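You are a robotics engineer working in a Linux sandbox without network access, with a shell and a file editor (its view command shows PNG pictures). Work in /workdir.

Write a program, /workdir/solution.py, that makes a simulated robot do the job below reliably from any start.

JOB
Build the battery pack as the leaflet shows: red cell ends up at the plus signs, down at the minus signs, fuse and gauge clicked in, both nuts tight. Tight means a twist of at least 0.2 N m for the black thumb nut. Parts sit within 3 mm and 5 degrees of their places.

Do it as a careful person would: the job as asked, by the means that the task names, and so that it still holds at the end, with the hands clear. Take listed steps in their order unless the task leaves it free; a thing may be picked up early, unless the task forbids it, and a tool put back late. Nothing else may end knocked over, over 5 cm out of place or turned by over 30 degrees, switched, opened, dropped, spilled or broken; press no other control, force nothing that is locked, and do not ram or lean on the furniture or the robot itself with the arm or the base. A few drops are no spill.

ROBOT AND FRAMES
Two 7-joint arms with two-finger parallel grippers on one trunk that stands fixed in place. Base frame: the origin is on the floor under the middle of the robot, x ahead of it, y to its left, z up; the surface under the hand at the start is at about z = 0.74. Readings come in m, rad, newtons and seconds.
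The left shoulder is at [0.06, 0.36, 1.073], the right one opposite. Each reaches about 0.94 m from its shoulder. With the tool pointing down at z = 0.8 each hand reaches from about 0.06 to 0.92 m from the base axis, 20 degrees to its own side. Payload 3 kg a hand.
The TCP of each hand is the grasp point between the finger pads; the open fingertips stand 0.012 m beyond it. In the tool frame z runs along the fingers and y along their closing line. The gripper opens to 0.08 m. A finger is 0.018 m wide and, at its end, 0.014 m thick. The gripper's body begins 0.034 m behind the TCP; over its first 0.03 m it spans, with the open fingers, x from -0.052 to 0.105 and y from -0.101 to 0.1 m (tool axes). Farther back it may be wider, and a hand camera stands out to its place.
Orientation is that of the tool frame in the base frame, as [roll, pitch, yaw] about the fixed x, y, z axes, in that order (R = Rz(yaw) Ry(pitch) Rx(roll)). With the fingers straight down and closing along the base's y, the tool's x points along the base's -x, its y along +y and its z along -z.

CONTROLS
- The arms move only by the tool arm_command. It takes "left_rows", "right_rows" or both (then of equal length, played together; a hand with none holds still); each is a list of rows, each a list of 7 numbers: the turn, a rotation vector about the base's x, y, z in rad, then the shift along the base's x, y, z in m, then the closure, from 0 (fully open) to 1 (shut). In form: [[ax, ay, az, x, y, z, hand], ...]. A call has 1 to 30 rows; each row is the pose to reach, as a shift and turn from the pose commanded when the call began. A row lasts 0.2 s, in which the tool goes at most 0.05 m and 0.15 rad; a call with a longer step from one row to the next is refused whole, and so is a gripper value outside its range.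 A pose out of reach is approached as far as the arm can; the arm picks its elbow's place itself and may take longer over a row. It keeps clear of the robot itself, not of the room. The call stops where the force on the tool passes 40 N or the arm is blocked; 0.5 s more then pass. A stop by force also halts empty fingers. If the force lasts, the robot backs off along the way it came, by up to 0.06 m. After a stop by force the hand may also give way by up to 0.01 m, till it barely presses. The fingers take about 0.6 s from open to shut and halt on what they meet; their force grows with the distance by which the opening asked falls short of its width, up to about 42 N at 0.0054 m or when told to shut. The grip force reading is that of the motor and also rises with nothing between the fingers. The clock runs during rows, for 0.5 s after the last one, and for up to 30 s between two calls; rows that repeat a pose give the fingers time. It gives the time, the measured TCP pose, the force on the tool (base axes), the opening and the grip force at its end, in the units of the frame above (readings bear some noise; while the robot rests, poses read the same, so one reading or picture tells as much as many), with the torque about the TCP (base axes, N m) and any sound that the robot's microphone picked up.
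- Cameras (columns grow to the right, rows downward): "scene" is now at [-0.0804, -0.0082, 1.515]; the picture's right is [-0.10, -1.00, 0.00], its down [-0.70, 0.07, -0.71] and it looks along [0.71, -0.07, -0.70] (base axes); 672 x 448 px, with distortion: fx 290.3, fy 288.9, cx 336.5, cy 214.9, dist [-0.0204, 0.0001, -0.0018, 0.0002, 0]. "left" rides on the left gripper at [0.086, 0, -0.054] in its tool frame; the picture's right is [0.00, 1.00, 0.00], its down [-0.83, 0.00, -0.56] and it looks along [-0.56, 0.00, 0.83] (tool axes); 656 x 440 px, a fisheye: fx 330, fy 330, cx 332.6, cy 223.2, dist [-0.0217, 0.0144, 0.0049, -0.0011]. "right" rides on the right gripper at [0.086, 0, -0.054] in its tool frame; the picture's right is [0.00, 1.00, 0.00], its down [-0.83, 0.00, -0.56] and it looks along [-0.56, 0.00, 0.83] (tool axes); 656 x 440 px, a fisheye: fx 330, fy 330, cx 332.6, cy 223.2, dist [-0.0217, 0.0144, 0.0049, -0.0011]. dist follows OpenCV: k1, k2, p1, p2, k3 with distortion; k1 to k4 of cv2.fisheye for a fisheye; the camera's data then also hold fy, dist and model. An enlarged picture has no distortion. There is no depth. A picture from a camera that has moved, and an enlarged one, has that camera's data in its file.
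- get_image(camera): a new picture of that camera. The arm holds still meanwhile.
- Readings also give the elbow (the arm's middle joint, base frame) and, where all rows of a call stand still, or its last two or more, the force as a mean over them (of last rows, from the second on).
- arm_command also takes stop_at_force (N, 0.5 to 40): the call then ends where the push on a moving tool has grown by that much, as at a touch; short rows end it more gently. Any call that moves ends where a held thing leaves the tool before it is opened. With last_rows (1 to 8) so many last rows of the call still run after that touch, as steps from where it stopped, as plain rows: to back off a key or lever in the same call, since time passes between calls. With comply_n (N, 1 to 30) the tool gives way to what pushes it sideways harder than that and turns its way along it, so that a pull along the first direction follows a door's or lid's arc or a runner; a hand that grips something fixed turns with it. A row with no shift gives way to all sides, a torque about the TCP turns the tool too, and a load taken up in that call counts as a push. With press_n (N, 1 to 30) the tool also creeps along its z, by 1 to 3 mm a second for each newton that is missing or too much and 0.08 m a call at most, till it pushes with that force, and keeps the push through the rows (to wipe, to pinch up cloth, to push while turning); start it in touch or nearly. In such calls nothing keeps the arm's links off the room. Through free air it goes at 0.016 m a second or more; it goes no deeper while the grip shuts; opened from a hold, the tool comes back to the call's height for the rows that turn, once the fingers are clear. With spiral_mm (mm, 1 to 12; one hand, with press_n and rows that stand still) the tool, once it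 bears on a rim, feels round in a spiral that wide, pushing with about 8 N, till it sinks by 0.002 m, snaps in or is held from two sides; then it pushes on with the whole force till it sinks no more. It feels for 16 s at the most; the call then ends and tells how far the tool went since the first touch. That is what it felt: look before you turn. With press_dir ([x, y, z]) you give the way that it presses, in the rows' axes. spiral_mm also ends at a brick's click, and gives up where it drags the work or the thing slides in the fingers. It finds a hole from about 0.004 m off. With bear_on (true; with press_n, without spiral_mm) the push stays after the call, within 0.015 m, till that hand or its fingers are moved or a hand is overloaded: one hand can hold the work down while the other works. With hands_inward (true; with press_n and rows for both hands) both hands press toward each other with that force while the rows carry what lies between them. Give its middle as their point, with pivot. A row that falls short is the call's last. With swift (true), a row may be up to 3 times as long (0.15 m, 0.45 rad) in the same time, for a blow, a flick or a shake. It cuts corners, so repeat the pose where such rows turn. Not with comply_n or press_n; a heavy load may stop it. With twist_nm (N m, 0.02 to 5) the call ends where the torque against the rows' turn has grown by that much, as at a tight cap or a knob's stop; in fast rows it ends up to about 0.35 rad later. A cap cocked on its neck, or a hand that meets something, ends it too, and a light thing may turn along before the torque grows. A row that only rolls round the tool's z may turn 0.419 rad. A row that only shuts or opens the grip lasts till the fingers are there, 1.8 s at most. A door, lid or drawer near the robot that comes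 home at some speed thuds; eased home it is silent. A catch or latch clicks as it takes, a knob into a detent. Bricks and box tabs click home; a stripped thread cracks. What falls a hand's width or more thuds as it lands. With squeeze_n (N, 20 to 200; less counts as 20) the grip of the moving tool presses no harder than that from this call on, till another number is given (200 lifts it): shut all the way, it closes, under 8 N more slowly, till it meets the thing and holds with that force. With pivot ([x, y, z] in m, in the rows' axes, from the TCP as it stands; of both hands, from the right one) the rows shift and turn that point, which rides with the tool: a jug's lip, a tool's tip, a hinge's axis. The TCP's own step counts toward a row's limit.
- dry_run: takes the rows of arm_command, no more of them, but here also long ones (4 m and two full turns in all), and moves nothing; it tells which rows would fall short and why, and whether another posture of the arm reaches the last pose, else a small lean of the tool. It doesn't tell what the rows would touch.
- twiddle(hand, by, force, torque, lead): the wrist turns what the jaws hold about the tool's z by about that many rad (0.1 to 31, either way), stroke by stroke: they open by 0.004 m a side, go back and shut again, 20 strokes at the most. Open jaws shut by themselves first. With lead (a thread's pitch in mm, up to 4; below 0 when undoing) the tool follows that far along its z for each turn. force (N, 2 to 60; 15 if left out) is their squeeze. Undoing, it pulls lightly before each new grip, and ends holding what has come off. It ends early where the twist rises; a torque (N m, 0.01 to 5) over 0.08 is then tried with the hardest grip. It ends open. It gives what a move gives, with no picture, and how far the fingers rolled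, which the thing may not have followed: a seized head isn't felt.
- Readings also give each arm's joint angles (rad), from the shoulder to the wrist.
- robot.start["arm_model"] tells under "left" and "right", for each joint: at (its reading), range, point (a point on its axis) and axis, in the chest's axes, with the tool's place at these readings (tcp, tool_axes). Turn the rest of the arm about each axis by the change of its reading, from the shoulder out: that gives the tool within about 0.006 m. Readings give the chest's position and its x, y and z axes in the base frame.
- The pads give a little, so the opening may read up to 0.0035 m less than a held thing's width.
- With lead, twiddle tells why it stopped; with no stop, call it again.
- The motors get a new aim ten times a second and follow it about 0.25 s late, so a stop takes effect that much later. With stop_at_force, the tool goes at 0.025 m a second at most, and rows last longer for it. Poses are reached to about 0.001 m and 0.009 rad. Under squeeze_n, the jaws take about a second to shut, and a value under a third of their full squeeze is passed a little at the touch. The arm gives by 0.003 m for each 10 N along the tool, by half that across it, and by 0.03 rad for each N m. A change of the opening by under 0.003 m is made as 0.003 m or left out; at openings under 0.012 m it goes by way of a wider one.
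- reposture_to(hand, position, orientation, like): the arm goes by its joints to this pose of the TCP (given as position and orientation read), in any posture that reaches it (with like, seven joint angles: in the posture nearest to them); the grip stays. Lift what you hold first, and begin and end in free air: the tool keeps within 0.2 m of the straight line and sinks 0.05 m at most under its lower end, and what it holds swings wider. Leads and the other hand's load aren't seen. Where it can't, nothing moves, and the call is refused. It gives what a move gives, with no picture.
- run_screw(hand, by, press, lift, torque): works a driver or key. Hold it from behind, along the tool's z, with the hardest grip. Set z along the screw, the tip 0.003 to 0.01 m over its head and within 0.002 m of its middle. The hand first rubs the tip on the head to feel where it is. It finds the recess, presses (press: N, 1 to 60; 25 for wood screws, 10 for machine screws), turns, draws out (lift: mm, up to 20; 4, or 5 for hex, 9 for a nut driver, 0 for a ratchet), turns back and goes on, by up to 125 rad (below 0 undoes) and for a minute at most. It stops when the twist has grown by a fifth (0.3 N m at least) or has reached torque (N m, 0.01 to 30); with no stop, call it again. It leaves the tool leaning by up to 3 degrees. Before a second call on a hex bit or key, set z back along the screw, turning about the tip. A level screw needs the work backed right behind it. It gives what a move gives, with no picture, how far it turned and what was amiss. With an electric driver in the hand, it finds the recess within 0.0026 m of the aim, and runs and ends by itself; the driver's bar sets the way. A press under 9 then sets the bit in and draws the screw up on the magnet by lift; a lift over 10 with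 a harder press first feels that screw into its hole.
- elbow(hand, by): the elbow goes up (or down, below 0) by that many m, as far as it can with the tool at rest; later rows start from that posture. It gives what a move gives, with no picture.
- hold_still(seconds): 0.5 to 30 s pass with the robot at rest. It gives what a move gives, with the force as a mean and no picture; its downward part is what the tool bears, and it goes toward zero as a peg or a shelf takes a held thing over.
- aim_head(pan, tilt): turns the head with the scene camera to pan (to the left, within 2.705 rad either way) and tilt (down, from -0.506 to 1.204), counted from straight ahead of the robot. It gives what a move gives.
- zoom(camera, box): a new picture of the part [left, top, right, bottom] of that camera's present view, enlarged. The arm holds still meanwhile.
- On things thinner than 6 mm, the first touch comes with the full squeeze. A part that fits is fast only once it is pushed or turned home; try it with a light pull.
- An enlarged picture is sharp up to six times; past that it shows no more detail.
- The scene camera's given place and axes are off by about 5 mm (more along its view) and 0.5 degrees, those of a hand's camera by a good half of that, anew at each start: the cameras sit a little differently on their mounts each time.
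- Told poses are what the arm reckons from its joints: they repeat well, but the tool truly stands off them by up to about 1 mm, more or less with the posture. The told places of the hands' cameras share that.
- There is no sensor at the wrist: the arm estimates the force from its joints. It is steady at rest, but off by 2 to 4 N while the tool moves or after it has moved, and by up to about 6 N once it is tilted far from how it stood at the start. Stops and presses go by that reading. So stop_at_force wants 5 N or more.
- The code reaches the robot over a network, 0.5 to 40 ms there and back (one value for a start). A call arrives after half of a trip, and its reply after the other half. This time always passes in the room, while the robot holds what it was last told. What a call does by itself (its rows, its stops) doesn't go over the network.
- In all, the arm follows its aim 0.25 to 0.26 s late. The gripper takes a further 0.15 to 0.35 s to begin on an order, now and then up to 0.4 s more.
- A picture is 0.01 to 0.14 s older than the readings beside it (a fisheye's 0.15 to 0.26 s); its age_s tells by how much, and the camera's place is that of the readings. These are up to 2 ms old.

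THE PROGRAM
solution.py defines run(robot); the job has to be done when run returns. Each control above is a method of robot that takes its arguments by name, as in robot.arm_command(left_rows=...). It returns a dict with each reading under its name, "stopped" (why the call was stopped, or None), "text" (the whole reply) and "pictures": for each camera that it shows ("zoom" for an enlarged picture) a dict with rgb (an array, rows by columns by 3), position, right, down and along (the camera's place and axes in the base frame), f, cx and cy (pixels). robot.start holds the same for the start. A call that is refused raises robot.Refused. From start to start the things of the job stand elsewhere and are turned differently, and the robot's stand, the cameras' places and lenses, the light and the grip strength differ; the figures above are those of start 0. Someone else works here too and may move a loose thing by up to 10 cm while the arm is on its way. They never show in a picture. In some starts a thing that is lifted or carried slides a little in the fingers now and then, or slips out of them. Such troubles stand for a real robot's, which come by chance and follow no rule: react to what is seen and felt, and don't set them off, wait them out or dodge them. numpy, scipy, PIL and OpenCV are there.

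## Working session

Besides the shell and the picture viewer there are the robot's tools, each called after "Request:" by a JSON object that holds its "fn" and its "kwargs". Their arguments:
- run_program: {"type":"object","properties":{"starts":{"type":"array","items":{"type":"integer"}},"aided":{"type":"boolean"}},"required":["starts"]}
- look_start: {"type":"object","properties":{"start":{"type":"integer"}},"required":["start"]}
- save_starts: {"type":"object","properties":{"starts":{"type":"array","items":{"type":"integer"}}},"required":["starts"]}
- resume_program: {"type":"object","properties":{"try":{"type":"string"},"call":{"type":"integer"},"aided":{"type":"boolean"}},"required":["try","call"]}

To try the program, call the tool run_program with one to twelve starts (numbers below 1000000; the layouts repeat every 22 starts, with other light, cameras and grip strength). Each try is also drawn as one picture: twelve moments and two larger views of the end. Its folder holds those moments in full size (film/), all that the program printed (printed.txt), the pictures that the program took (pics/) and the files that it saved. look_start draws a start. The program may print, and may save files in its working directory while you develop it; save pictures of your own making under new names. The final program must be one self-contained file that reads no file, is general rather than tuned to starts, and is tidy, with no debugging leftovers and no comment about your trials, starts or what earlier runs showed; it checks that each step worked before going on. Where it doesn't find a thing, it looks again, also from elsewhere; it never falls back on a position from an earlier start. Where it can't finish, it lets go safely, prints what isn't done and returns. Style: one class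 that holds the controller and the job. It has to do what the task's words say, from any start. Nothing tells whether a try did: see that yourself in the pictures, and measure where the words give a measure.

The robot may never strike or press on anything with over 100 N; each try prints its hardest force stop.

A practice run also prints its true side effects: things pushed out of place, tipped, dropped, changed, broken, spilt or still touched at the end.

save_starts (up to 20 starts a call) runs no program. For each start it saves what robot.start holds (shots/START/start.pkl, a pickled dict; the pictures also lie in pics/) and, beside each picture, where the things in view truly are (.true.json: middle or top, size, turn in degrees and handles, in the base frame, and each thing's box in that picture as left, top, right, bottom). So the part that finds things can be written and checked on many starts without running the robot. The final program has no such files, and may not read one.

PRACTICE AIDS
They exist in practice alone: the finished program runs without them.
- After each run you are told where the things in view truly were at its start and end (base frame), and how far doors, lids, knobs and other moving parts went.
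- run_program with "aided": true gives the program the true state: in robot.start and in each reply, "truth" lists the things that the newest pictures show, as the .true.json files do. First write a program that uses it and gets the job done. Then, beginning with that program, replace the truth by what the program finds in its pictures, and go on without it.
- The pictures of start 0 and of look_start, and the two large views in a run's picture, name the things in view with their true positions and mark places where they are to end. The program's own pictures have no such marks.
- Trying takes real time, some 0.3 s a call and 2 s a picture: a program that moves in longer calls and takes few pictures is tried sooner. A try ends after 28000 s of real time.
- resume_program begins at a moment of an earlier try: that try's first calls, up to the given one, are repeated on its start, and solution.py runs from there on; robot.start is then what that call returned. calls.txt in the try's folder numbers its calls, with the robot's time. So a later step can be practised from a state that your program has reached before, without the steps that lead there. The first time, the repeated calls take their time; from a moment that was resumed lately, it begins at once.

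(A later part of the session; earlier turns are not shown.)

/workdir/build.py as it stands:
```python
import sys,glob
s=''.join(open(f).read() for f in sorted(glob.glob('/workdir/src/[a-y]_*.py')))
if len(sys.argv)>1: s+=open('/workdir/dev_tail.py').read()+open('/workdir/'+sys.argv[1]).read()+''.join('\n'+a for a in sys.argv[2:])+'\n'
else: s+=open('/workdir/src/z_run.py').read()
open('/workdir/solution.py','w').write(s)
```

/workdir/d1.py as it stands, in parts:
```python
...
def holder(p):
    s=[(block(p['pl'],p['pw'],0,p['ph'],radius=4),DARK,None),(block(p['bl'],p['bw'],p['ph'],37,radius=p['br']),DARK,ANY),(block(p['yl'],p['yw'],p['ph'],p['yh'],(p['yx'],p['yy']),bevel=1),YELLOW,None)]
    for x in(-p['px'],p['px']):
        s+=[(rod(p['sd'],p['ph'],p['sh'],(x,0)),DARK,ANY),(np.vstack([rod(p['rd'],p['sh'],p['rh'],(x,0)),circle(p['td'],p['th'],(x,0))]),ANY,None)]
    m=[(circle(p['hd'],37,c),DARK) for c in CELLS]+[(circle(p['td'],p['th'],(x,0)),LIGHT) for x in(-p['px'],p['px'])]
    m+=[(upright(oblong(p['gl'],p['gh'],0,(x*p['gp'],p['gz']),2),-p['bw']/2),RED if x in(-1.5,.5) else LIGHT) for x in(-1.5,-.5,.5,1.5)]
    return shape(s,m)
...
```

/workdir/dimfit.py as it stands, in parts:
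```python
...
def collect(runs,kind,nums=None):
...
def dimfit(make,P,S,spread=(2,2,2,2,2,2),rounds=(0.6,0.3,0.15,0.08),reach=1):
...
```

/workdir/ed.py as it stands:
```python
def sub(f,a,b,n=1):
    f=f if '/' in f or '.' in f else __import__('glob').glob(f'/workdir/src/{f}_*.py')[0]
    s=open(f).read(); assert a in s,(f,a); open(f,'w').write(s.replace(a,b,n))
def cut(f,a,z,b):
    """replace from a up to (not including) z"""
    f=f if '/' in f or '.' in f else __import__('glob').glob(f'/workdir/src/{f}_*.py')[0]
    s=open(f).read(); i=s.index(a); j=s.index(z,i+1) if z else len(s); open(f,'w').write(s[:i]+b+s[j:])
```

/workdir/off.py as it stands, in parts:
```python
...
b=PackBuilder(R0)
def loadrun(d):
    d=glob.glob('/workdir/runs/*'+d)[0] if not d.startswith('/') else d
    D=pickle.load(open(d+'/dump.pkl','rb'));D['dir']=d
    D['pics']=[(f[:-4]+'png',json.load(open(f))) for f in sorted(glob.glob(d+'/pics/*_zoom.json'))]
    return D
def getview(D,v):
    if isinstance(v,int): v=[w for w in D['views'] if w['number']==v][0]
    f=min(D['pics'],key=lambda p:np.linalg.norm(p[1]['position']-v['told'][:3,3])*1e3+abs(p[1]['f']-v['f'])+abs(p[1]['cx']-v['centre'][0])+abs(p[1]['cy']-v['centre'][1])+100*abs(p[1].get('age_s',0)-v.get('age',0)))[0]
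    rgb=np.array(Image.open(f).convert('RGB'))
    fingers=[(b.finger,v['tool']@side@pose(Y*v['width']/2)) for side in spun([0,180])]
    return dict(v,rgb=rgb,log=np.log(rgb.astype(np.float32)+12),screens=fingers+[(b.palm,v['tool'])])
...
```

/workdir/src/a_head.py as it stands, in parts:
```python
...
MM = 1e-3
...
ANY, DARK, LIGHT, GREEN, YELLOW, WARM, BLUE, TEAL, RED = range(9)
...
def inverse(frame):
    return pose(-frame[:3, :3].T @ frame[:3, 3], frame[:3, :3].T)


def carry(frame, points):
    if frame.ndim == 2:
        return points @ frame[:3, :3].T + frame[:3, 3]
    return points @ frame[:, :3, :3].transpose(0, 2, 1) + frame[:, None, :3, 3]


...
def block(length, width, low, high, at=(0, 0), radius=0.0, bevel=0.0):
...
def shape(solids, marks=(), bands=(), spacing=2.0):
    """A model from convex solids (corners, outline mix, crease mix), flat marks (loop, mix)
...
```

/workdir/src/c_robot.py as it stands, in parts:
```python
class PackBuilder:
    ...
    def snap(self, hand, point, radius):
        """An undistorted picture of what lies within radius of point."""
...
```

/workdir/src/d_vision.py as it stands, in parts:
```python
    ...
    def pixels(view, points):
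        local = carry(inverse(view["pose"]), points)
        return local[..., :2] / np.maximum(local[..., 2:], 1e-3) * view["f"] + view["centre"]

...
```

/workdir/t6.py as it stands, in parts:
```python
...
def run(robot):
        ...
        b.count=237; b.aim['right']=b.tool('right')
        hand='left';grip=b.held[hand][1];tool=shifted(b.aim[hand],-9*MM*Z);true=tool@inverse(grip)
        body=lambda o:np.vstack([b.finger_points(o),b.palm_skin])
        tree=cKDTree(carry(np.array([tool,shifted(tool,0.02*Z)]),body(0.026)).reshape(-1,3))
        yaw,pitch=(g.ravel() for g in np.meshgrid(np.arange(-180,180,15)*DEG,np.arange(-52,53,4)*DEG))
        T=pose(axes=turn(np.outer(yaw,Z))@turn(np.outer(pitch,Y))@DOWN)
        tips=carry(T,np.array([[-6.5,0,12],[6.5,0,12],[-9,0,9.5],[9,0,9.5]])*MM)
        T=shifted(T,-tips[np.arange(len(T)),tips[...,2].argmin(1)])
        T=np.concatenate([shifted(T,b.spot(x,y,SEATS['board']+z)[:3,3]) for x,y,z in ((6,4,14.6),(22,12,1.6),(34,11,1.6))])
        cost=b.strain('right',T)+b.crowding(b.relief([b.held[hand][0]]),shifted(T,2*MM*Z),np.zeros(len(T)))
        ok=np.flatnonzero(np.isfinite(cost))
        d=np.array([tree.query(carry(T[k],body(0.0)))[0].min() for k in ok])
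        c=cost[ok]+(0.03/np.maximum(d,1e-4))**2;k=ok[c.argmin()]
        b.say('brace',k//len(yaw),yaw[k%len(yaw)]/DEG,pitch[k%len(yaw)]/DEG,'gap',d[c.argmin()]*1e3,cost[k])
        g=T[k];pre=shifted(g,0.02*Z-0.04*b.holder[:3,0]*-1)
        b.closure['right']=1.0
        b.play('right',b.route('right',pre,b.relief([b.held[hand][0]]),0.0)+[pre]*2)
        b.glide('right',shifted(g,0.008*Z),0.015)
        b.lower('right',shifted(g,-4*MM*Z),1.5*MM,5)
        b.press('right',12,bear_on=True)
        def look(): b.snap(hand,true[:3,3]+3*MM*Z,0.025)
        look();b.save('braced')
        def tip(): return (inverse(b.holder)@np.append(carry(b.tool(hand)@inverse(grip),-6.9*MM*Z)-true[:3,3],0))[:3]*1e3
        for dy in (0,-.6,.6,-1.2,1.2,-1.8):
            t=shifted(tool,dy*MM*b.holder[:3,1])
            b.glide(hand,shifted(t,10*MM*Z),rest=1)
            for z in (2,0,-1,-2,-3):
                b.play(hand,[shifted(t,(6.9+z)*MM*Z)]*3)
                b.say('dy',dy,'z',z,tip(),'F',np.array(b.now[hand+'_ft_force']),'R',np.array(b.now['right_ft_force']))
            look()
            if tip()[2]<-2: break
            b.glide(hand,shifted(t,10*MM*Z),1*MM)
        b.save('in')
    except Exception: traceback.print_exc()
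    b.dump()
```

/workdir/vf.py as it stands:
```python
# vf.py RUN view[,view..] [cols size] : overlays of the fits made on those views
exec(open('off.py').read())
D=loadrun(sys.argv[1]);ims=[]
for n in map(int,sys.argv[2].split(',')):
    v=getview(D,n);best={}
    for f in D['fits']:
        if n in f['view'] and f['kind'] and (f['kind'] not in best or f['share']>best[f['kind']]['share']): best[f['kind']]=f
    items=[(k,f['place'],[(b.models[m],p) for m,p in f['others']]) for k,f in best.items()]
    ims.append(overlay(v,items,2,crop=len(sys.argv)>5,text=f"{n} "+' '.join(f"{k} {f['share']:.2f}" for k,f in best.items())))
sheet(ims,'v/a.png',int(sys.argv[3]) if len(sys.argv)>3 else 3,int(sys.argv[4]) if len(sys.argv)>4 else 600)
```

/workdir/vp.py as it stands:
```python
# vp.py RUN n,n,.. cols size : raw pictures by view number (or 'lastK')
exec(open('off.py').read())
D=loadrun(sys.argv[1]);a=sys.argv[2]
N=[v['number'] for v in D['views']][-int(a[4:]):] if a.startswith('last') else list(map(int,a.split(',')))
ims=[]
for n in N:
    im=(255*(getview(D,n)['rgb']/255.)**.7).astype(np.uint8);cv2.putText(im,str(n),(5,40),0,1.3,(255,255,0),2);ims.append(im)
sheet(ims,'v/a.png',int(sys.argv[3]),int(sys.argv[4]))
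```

View /workdir/v/a.png

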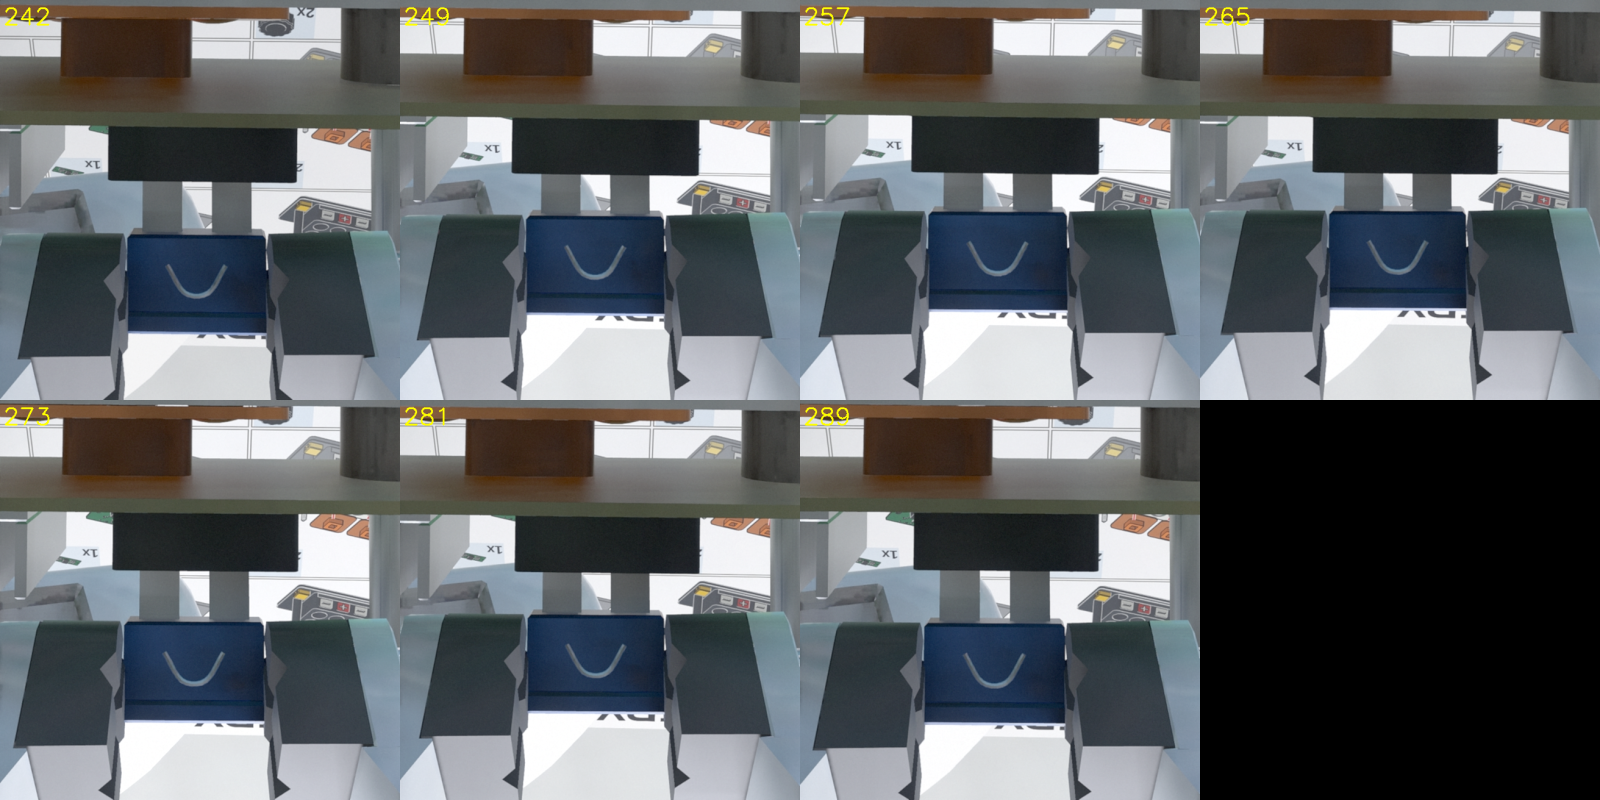

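View /workdir/runs/013_start8/film.png

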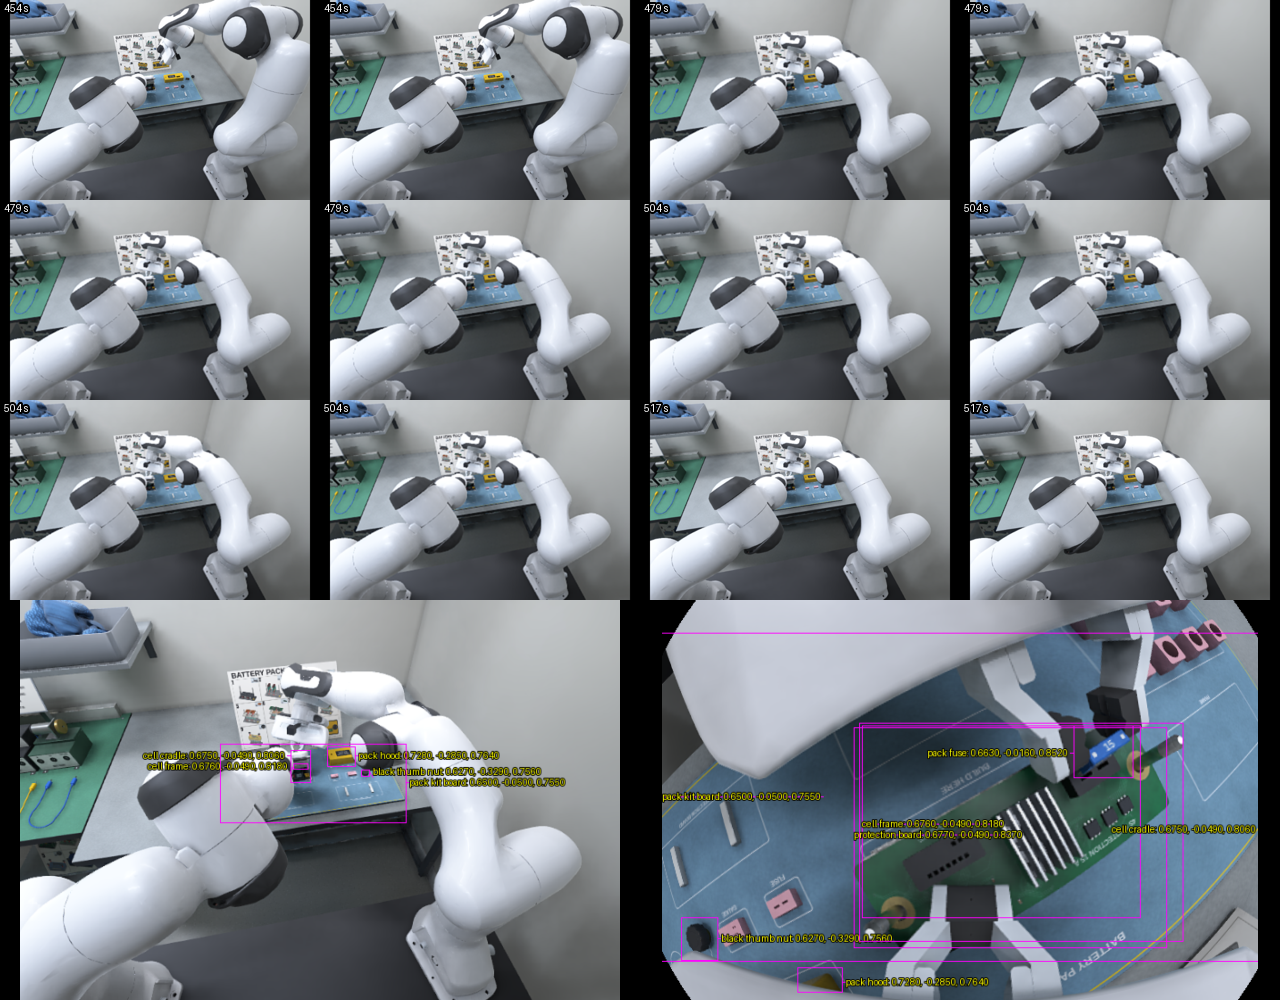

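```bash
cd /workdir && python - <<'EOF'
from ed import *
sub('t6.py',"((6,4,14.6),(22,12,1.6),(34,11,1.6))","((6,1,14.6),)")
sub('t6.py',"        ok=np","        cost[abs(T[:,:3,1]@b.holder[:3,1])<0.9]=np.inf\n        ok=np")
sub('t6.py',"        def look(): b.snap(hand,true[:3,3]+3*MM*Z,0.025)","        def look(): b.snap(hand,true[:3,3]+3*MM*Z,0.025); b.snap('right',true[:3,3]+3*MM*Z,0.025)")
sub('t6.py',"(0,-.6,.6,-1.2,1.2,-1.8)","(0,-.6,.6,-1.2,1.2)")
sub('t6.py',"(2,0,-1,-2,-3)","(2,0,-1,-2,-3,-4)")
EOF
python build.py t6.py
```

```text
(no output)
```

Request:
{"fn": "resume_program", "kwargs": {"try": "011_start8", "call": 237}}

```text
start 8: the program ran to its end; ended at 515 s after 57 calls; force stops 1, the hardest at 40 N; side effects: pack fuse is still touched; picture: runs/014_start8/film.png
truly, at the start (base frame, m): pack cell middle [0.488, 0.271, 0.78], turned 107.0 degrees; pack cell middle [0.55, 0.231, 0.78], turned -90.0 degrees; pack cell middle [0.55, 0.177, 0.78], turned -90.0 degrees; pack cell middle [0.566, 0.097, 0.78], turned 4.0 degrees; pack cell middle [0.612, 0.285, 0.78], turned -90.0 degrees; pack cell middle [0.612, 0.231, 0.78], turned -90.0 degrees; pack cell middle [0.637, 0.164, 0.78], turned 173.0 degrees; pack cell middle [0.612, 0.123, 0.78], turned -90.0 degrees; cell frame middle [0.708, 0.204, 0.758], turned -90.0 degrees; link plate middle [0.585, 0.033, 0.753], turned -42.0 degrees; link plate middle [0.756, 0.071, 0.753], turned -91.0 degrees; protection board middle [0.532, -0.405, 0.758], turned 68.0 degrees; pack hood middle [0.728, -0.285, 0.764], turned -90.0 degrees; pack fuse middle [0.65, -0.25, 0.751], turned 49.0 degrees; gauge module middle [0.702, -0.393, 0.754], turned 70.0 degrees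; black thumb nut middle [0.627, -0.329, 0.756], turned 28.0 degrees
truly, at the end (base frame, m): pack cell middle [0.664, -0.014, 0.786], turned 92.0 degrees; pack cell middle [0.687, -0.086, 0.786], turned -104.0 degrees; pack cell middle [0.664, -0.038, 0.786], turned -105.0 degrees; pack cell middle [0.687, -0.062, 0.786], turned -11.0 degrees; pack cell middle [0.664, -0.086, 0.786], turned -60.0 degrees; pack cell middle [0.664, -0.062, 0.786], turned 159.0 degrees; pack cell middle [0.687, -0.038, 0.786], turned -105.0 degrees; cell frame middle [0.676, -0.05, 0.818], turned 90.0 degrees; link plate middle [0.675, -0.027, 0.824], turned 90.0 degrees; link plate middle [0.675, -0.075, 0.824], turned -90.0 degrees; protection board middle [0.676, -0.049, 0.836], turned -90.0 degrees; pack hood middle [0.728, -0.285, 0.764], turned -90.0 degrees; pack fuse middle [0.666, -0.014, 0.851], turned 91.0 degrees; gauge module middle [0.702, -0.393, 0.754], turned 70.0 degrees; black thumb nut middle [0.627, -0.329, 0.756], turned 28.0 degrees; black thumb nut middle [0.727, -0.444, 0.749], turned -111.0 degrees
```

```bash
cd /workdir && cat runs/014_start8/log.txt runs/014_start8/printed.txt | cut -c1-200; python vp.py 014_start8 last8 4 400
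```

```text
[237 454s] brace 0 -75.00 36.00 gap 2.11 0.82
[241 465s]   lower STOP short 17.83 xy [  3.7 -11.9] F [2.3 0.9 0.6]
[242 466s]   press 12 {'bear_on': True} moved [ 0.2 -2.6 -9.1] F [ 3.  -4.2  4.5]
[244 466s] STATE 244 braced
[246 468s] dy 0 z 2 [-9.1  3.3 -0.1] F [ 0.1 17.8 -3.2] R [  1.9 -17.8  12.3]
[247 469s]   reply: the force on the tool passed its limit at 40 N (the readings are from after the stop) {}
[247 469s] dy 0 z 0 [-4.2  1.7  0.4] F [-0.9  0.6  1.8] R [ 0.9 -0.7 -0.2]
[248 470s] dy 0 z -1 [-2.3  0.9 -0.4] F [1.1 3.7 5. ] R [ 0.6 -3.1 -1.7]
[249 471s] dy 0 z -2 [-2.2  1.1 -0.4] F [0.7 3.5 5.5] R [ 0.9 -3.1 -1.7]
[250 472s] dy 0 z -3 [-2.   1.1 -0.4] F [0.  3.7 7.6] R [ 1.  -3.1 -1.7]
[251 474s] dy 0 z -4 [-1.8  0.6 -0.6] F [-0.6  3.8  9.9] R [ 0.7 -2.8 -1.9]
[256 478s] dy -0.60 z 2 [-2.6  0.2  1.4] F [0.2 3.1 0.2] R [ 1.3 -2.7 -0.2]
[257 479s] dy -0.60 z 0 [-2.1  0.4 -0.1] F [-0.8  2.5  2.6] R [ 1.7 -3.2 -0.9]
[258 480s] dy -0.60 z -1 [-2.1  0.4 -0.1] F [-0.8  2.7  2.6] R [ 1.9 -3.1 -0.8]
[259 481s] dy -0.60 z -2 [-1.7  0.4 -0.3] F [-1.4  3.3  5. ] R [ 1.9 -3.3 -1.2]
[260 482s] dy -0.60 z -3 [-1.8  0.3 -0.4] F [-1.9  2.7  6.7] R [ 1.7 -3.2 -1.1]
[261 483s] dy -0.60 z -4 [-1.8  0.2 -0.5] F [-2.5  3.   8.7] R [ 1.6 -3.2 -1.3]
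[266 488s] dy 0.60 z 2 [-2.1  1.   1.1] F [-0.9  2.4  1.3] R [ 2.2 -4.  -0.4]
[267 489s] dy 0.60 z 0 [-1.9  0.9  0.2] F [-1.   1.2  2.8] R [ 2.1 -4.  -1.5]
[268 490s] dy 0.60 z -1 [-1.7  0.7 -0.1] F [-0.6  1.7  3.6] R [ 1.6 -4.  -1.3]
[269 491s] dy 0.60 z -2 [-1.4  0.8 -0.2] F [-2.   2.8  7.2] R [ 1.9 -4.1 -1.3]
[270 492s] dy 0.60 z -3 [-1.4  0.8 -0.2] F [-2.1  2.7  6.9] R [ 2.  -4.  -1.3]
[271 493s] dy 0.60 z -4 [-1.4  0.5 -0.4] F [-1.9  2.9  9.8] R [ 1.5 -4.1 -1.3]
[276 497s] dy -1.20 z 2 [-1.8 -0.4  1.3] F [1.2 2.6 0.7] R [ 1.3 -3.4  0.2]
[277 498s] dy -1.20 z 0 [-1.2 -0.3  0. ] F [0.1 3.6 2.5] R [ 1.6 -3.8 -1. ]
[278 500s] dy -1.20 z -1 [-1.2 -0.2  0. ] F [-0.1  3.2  3. ] R [ 1.6 -3.6 -1.1]
[279 501s] dy -1.20 z -2 [-1.2 -0.4 -0.6] F [-1.   3.7  4.7] R [ 1.7 -3.5 -1.5]
[280 502s] dy -1.20 z -3 [-1.1 -0.5 -0.8] F [-1.1  3.9  6.7] R [ 1.9 -3.5 -1.8]
[281 503s] dy -1.20 z -4 [-0.9 -0.6 -1.1] F [-1.2  3.6  8.6] R [ 1.5 -3.8 -1.8]
[286 507s] dy 1.20 z 2 [-0.9  1.2  1.6] F [-2.   2.8  1.2] R [ 4.  -3.4  0.8]
[287 508s] dy 1.20 z 0 [-0.8  0.4  0.4] F [-1.7  1.8  3.1] R [ 4.  -3.3  0. ]
[288 509s] dy 1.20 z -1 [-0.7  0.6  0.1] F [-2.   1.8  5.3] R [ 4.3 -3.3 -0.5]
[289 510s] dy 1.20 z -2 [-0.5  1.  -0.5] F [-2.4  2.3  6.6] R [ 4.2 -2.7 -1.5]
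[290 512s] dy 1.20 z -3 [-0.4  1.  -0.9] F [-2.2  2.4  8.1] R [ 4.2 -2.8 -1.7]
[291 513s] dy 1.20 z -4 [-0.4  1.  -1.1] F [-2.6  2.6 10.4] R [ 4.1 -2.7 -1.9]
[294 515s] STATE 294 in
```

View /workdir/v/a.png

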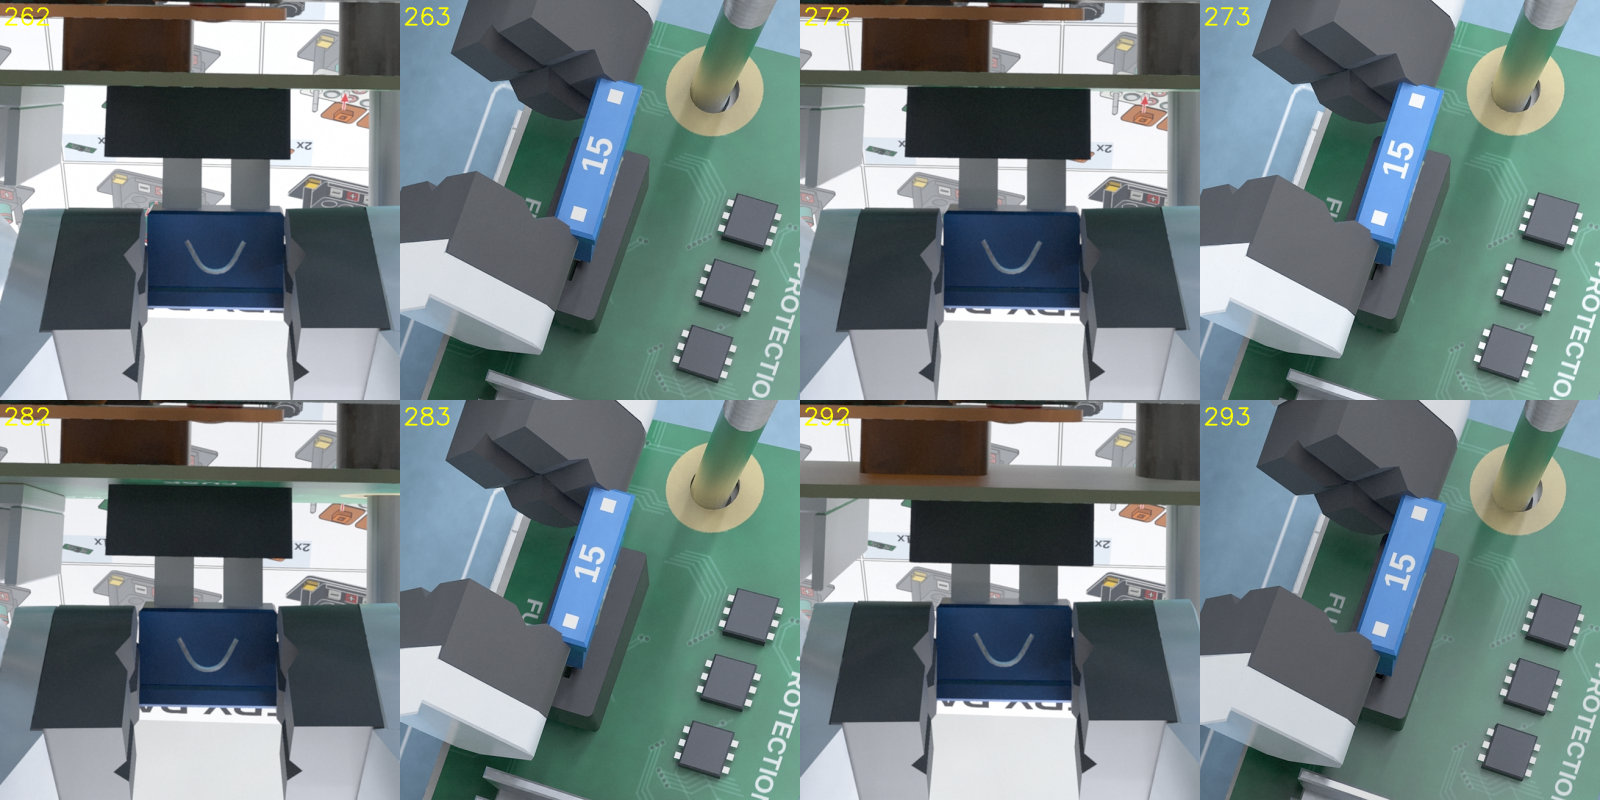

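```bash
cd /workdir && cat dimfit.py p5.py; python vf.py 011_start8 227,234 2 700 c
```

```text
exec(open('off.py').read())
def collect(runs,kind,nums=None):
    S=[]
    for r in runs:
        D=loadrun(r);best={}
        for f in D['fits']:
            if f['kind']==kind and len(f['view'])==1 and (nums is None or f['view'][0] in nums):
                n=f['view'][0]
                if n not in best or f['share']>best[n]['share']: best[n]=f
        S+=[(getview(D,n),f['place'],[(b.models[m],p) for m,p in f['others']]) for n,f in best.items() if f['share']>.4]
    return S
def dimfit(make,P,S,spread=(2,2,2,2,2,2),rounds=(0.6,0.3,0.15,0.08),reach=1):
    S=[list(s) for s in S]
    def score(P,keep=False):
        m=make(**P);t=[]
        for s in S:
            p,sh=b.fit(m,s[1],[s[0]],s[2],spread,reach if keep else 0.4);t.append(sh)
            if keep: s[1]=p
        return np.mean(t)
    for step in rounds:
        score(P,True);best=score(P)
        for k in P:
            for sg in(1,-1):
                moved=False
                while True:
                    Q=dict(P);Q[k]=round(P[k]+sg*step,2);sc=score(Q)
                    if sc>best+.001: best,P,moved=sc,Q,True
                    else: break
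                if moved: break
        print(step,round(best,3),P,flush=True)
    return P
exec(open('dimfit.py').read())
def make(D=18.1,lo=20.8,hi=26,rd=15.2,rz=32,bd=7.4,bz=32.5,gd=14,ch=.6,top=32):
    return shape([(np.vstack([rod(D,-32.5+ch,top-ch), rod(D-2*ch,-32.5,top)]), TEAL, None)],
                 [(circle(rd, top), RED), (circle(bd, bz, sides=16), BLUE), (circle(gd, -32.5)[::-1], RED)],
                 [(circle(D+.01, hi), Z, RED), (circle(D+.01, lo), -Z, RED)])
S=collect(['009_start8'],'cell',(48,54,59,61,67,80,88,94,102,108,122,130,136,141,149))
dimfit(make,dict(D=18.1,lo=20.8,hi=26,rd=15.2,bd=7.4,bz=32.5,gd=14,ch=.6,top=32),S,(2,2,2,1,1,.1),reach=2)
```

View /workdir/v/a.png

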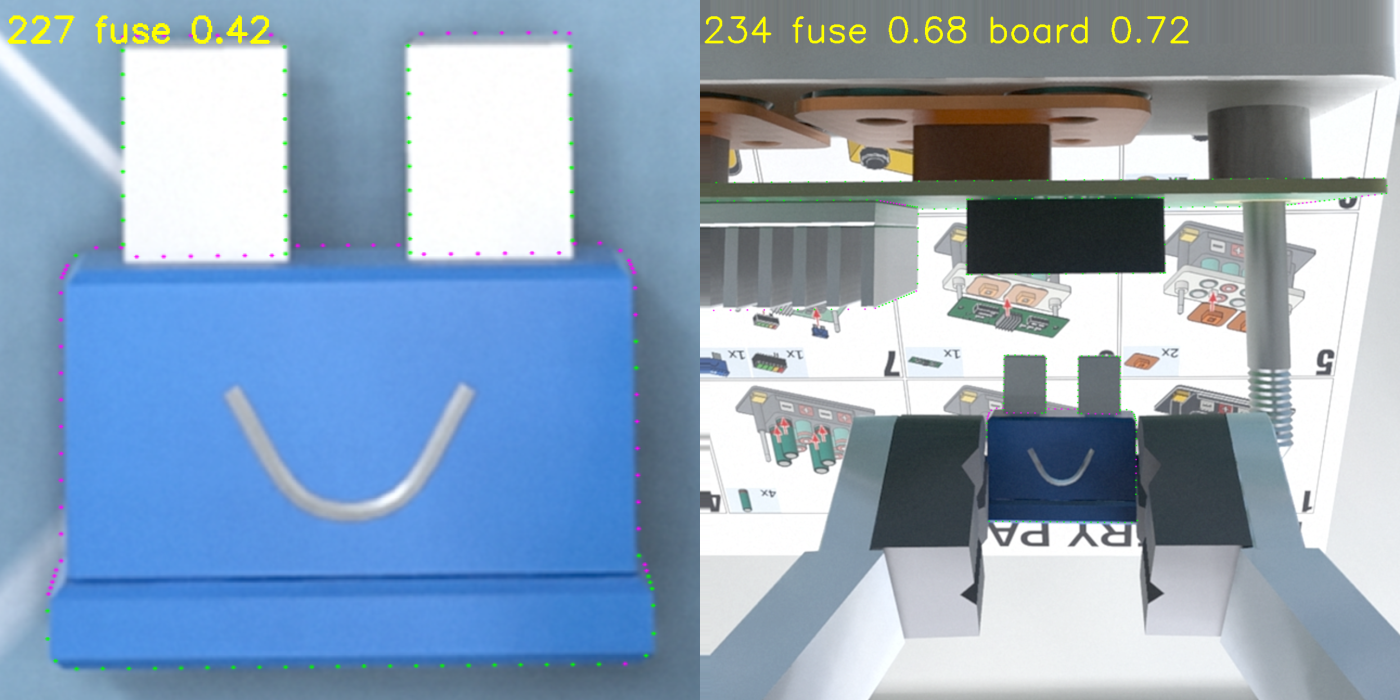

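```bash
cd /workdir && export OMP_NUM_THREADS=1 && cat > p6.py <<'EOF'
exec(open('dimfit.py').read())
def make(L=18.2,W=4.4,lo=0,bv=.5,HL=19,HW=5.2,h0=9.7,h1=12.4,hb=.5,bw=5.2,bl=-6.9,bx=4.6):
    return shape([(block(L,W,lo,h0+.6,bevel=bv),BLUE,None),(block(HL,HW,h0,h1,bevel=hb),BLUE,None)]
                 +[(block(bw,.7,bl,lo+.3,(s*bx,0)),ANY,None) for s in(1,-1)],spacing=.8)
S=collect(['011_start8','010_start8'],'fuse')
D=loadrun('012_start8')
# study views of run 009 and side views
for r in ('009_start8','009_start10'):
    E=loadrun(r);p=[q for q in E['parts'] if q['kind']=='fuse'][0]['place']
    for v in E['views']:
        loc=carry(inverse(v['pose']),p[:3,3]);px=b.pixels(v,p[:3,3])
        if v['f']/loc[2]>7000 and (abs(px-328)<150).all(): S.append((getview(E,v['number']),p,[]))
print(len(S),[s[0]['number'] for s in S])
dimfit(make,dict(L=18.2,W=4.4,lo=0,bv=.5,HL=19,HW=5.2,h0=9.7,h1=12.4,hb=.5,bw=5.2,bl=-6.9),S,(2,2,2,4,4,4),rounds=(.3,.15,.08),reach=2)
EOF
time python p6.py; grep -h -i gauge runs/010_start8/log.txt | head -20
```

```text
11 [227, 234, 212, 219, 224, 227, 234, 40, 42, 41, 43]
0.3 0.748 {'L': 18.2, 'W': 4.7, 'lo': 0, 'bv': 0.5, 'HL': 19.3, 'HW': 5.2, 'h0': 9.7, 'h1': 12.4, 'hb': 0.5, 'bw': 5.2, 'bl': -6.9}
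0.15 0.768 {'L': 18.2, 'W': 4.7, 'lo': 0, 'bv': 0.5, 'HL': 19.3, 'HW': 5.2, 'h0': 9.55, 'h1': 12.4, 'hb': 0.5, 'bw': 5.35, 'bl': -6.9}
0.08 0.774 {'L': 18.28, 'W': 4.7, 'lo': 0, 'bv': 0.5, 'HL': 19.38, 'HW': 5.2, 'h0': 9.55, 'h1': 12.4, 'hb': 0.5, 'bw': 5.35, 'bl': -6.9}
[249 490s] HOP gauge right stage  cost 8.96 lean 16 15 from [341.4  24.7   7.1] tilt 89.5 yaw 159.8 real 98
[251 496s]     fit gauge v 251 0.69 moved [ 0.3 -0.3  0. ] [-0.   0.  -0.1]
[257 507s]     fit gauge v 257 0.86 moved [ 0.9  0.7 -0.1] [-0.1  0.  -0.3]
[262 513s]     fit gauge v 262 0.72 moved [-0.6 -0.3  0.4] [-1.   0.8  0.5]
[262 513s] HOP gauge left nest  cost 4.29 lean 43 45 from [ 70.3 -90.3   7.1] tilt 88.5 yaw 60.5 real 116
[265 523s]     fit gauge v 265 0.51 moved [-0.7  0.3 -0. ] [0.  0.  0.1]
[265 523s] FORGET gauge [ 70.3 -90.3   7.1] tilt 88.5 yaw 60.5
[274 542s]   study gauge [ 69.8 -90.1   7.2] tilt 89.5 yaw 60.4 0.60
[274 542s]   now gauge [ 69.8 -90.1   7.2] tilt 89.5 yaw 60.4 missing []
[274 542s] HOP gauge left nest  cost 4.31 lean 45 45 from [ 69.8 -90.1   7.2] tilt 89.5 yaw 60.4 real 139
[277 553s]     fit gauge v 277 0.60 moved [-0.7  0.1 -0. ] [-0.   0.   0.1]
[277 553s] FORGET gauge [ 69.8 -90.1   7.2] tilt 89.5 yaw 60.4
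[286 572s]   study gauge [ 70.2 -89.9   6.9] tilt 89.9 yaw 60.4 0.65
[286 572s]   now gauge [ 70.2 -89.9   6.9] tilt 89.9 yaw 60.4 missing []
[286 572s] HOP gauge left nest  cost 4.30 lean 45 45 from [ 70.2 -89.9   6.9] tilt 89.9 yaw 60.4 real 164
[289 583s]     fit gauge v 289 0.58 moved [-1.1  0.4 -0. ] [ 0.  -0.   0.1]
[289 583s] FORGET gauge [ 70.2 -89.9   6.9] tilt 89.9 yaw 60.4
[298 602s]   study gauge [ 70.  -89.6   6.4] tilt 89.9 yaw 60.3 0.63
[298 602s]   now gauge [ 70.  -89.6   6.4] tilt 89.9 yaw 60.3 missing []
[298 602s] HOP gauge left nest  cost 4.30 lean 45 45 from [ 70.  -89.6   6.4] tilt 89.9 yaw 60.3 real 190
real	0m8.921s
user	0m8.716s
sys	0m0.164s
```

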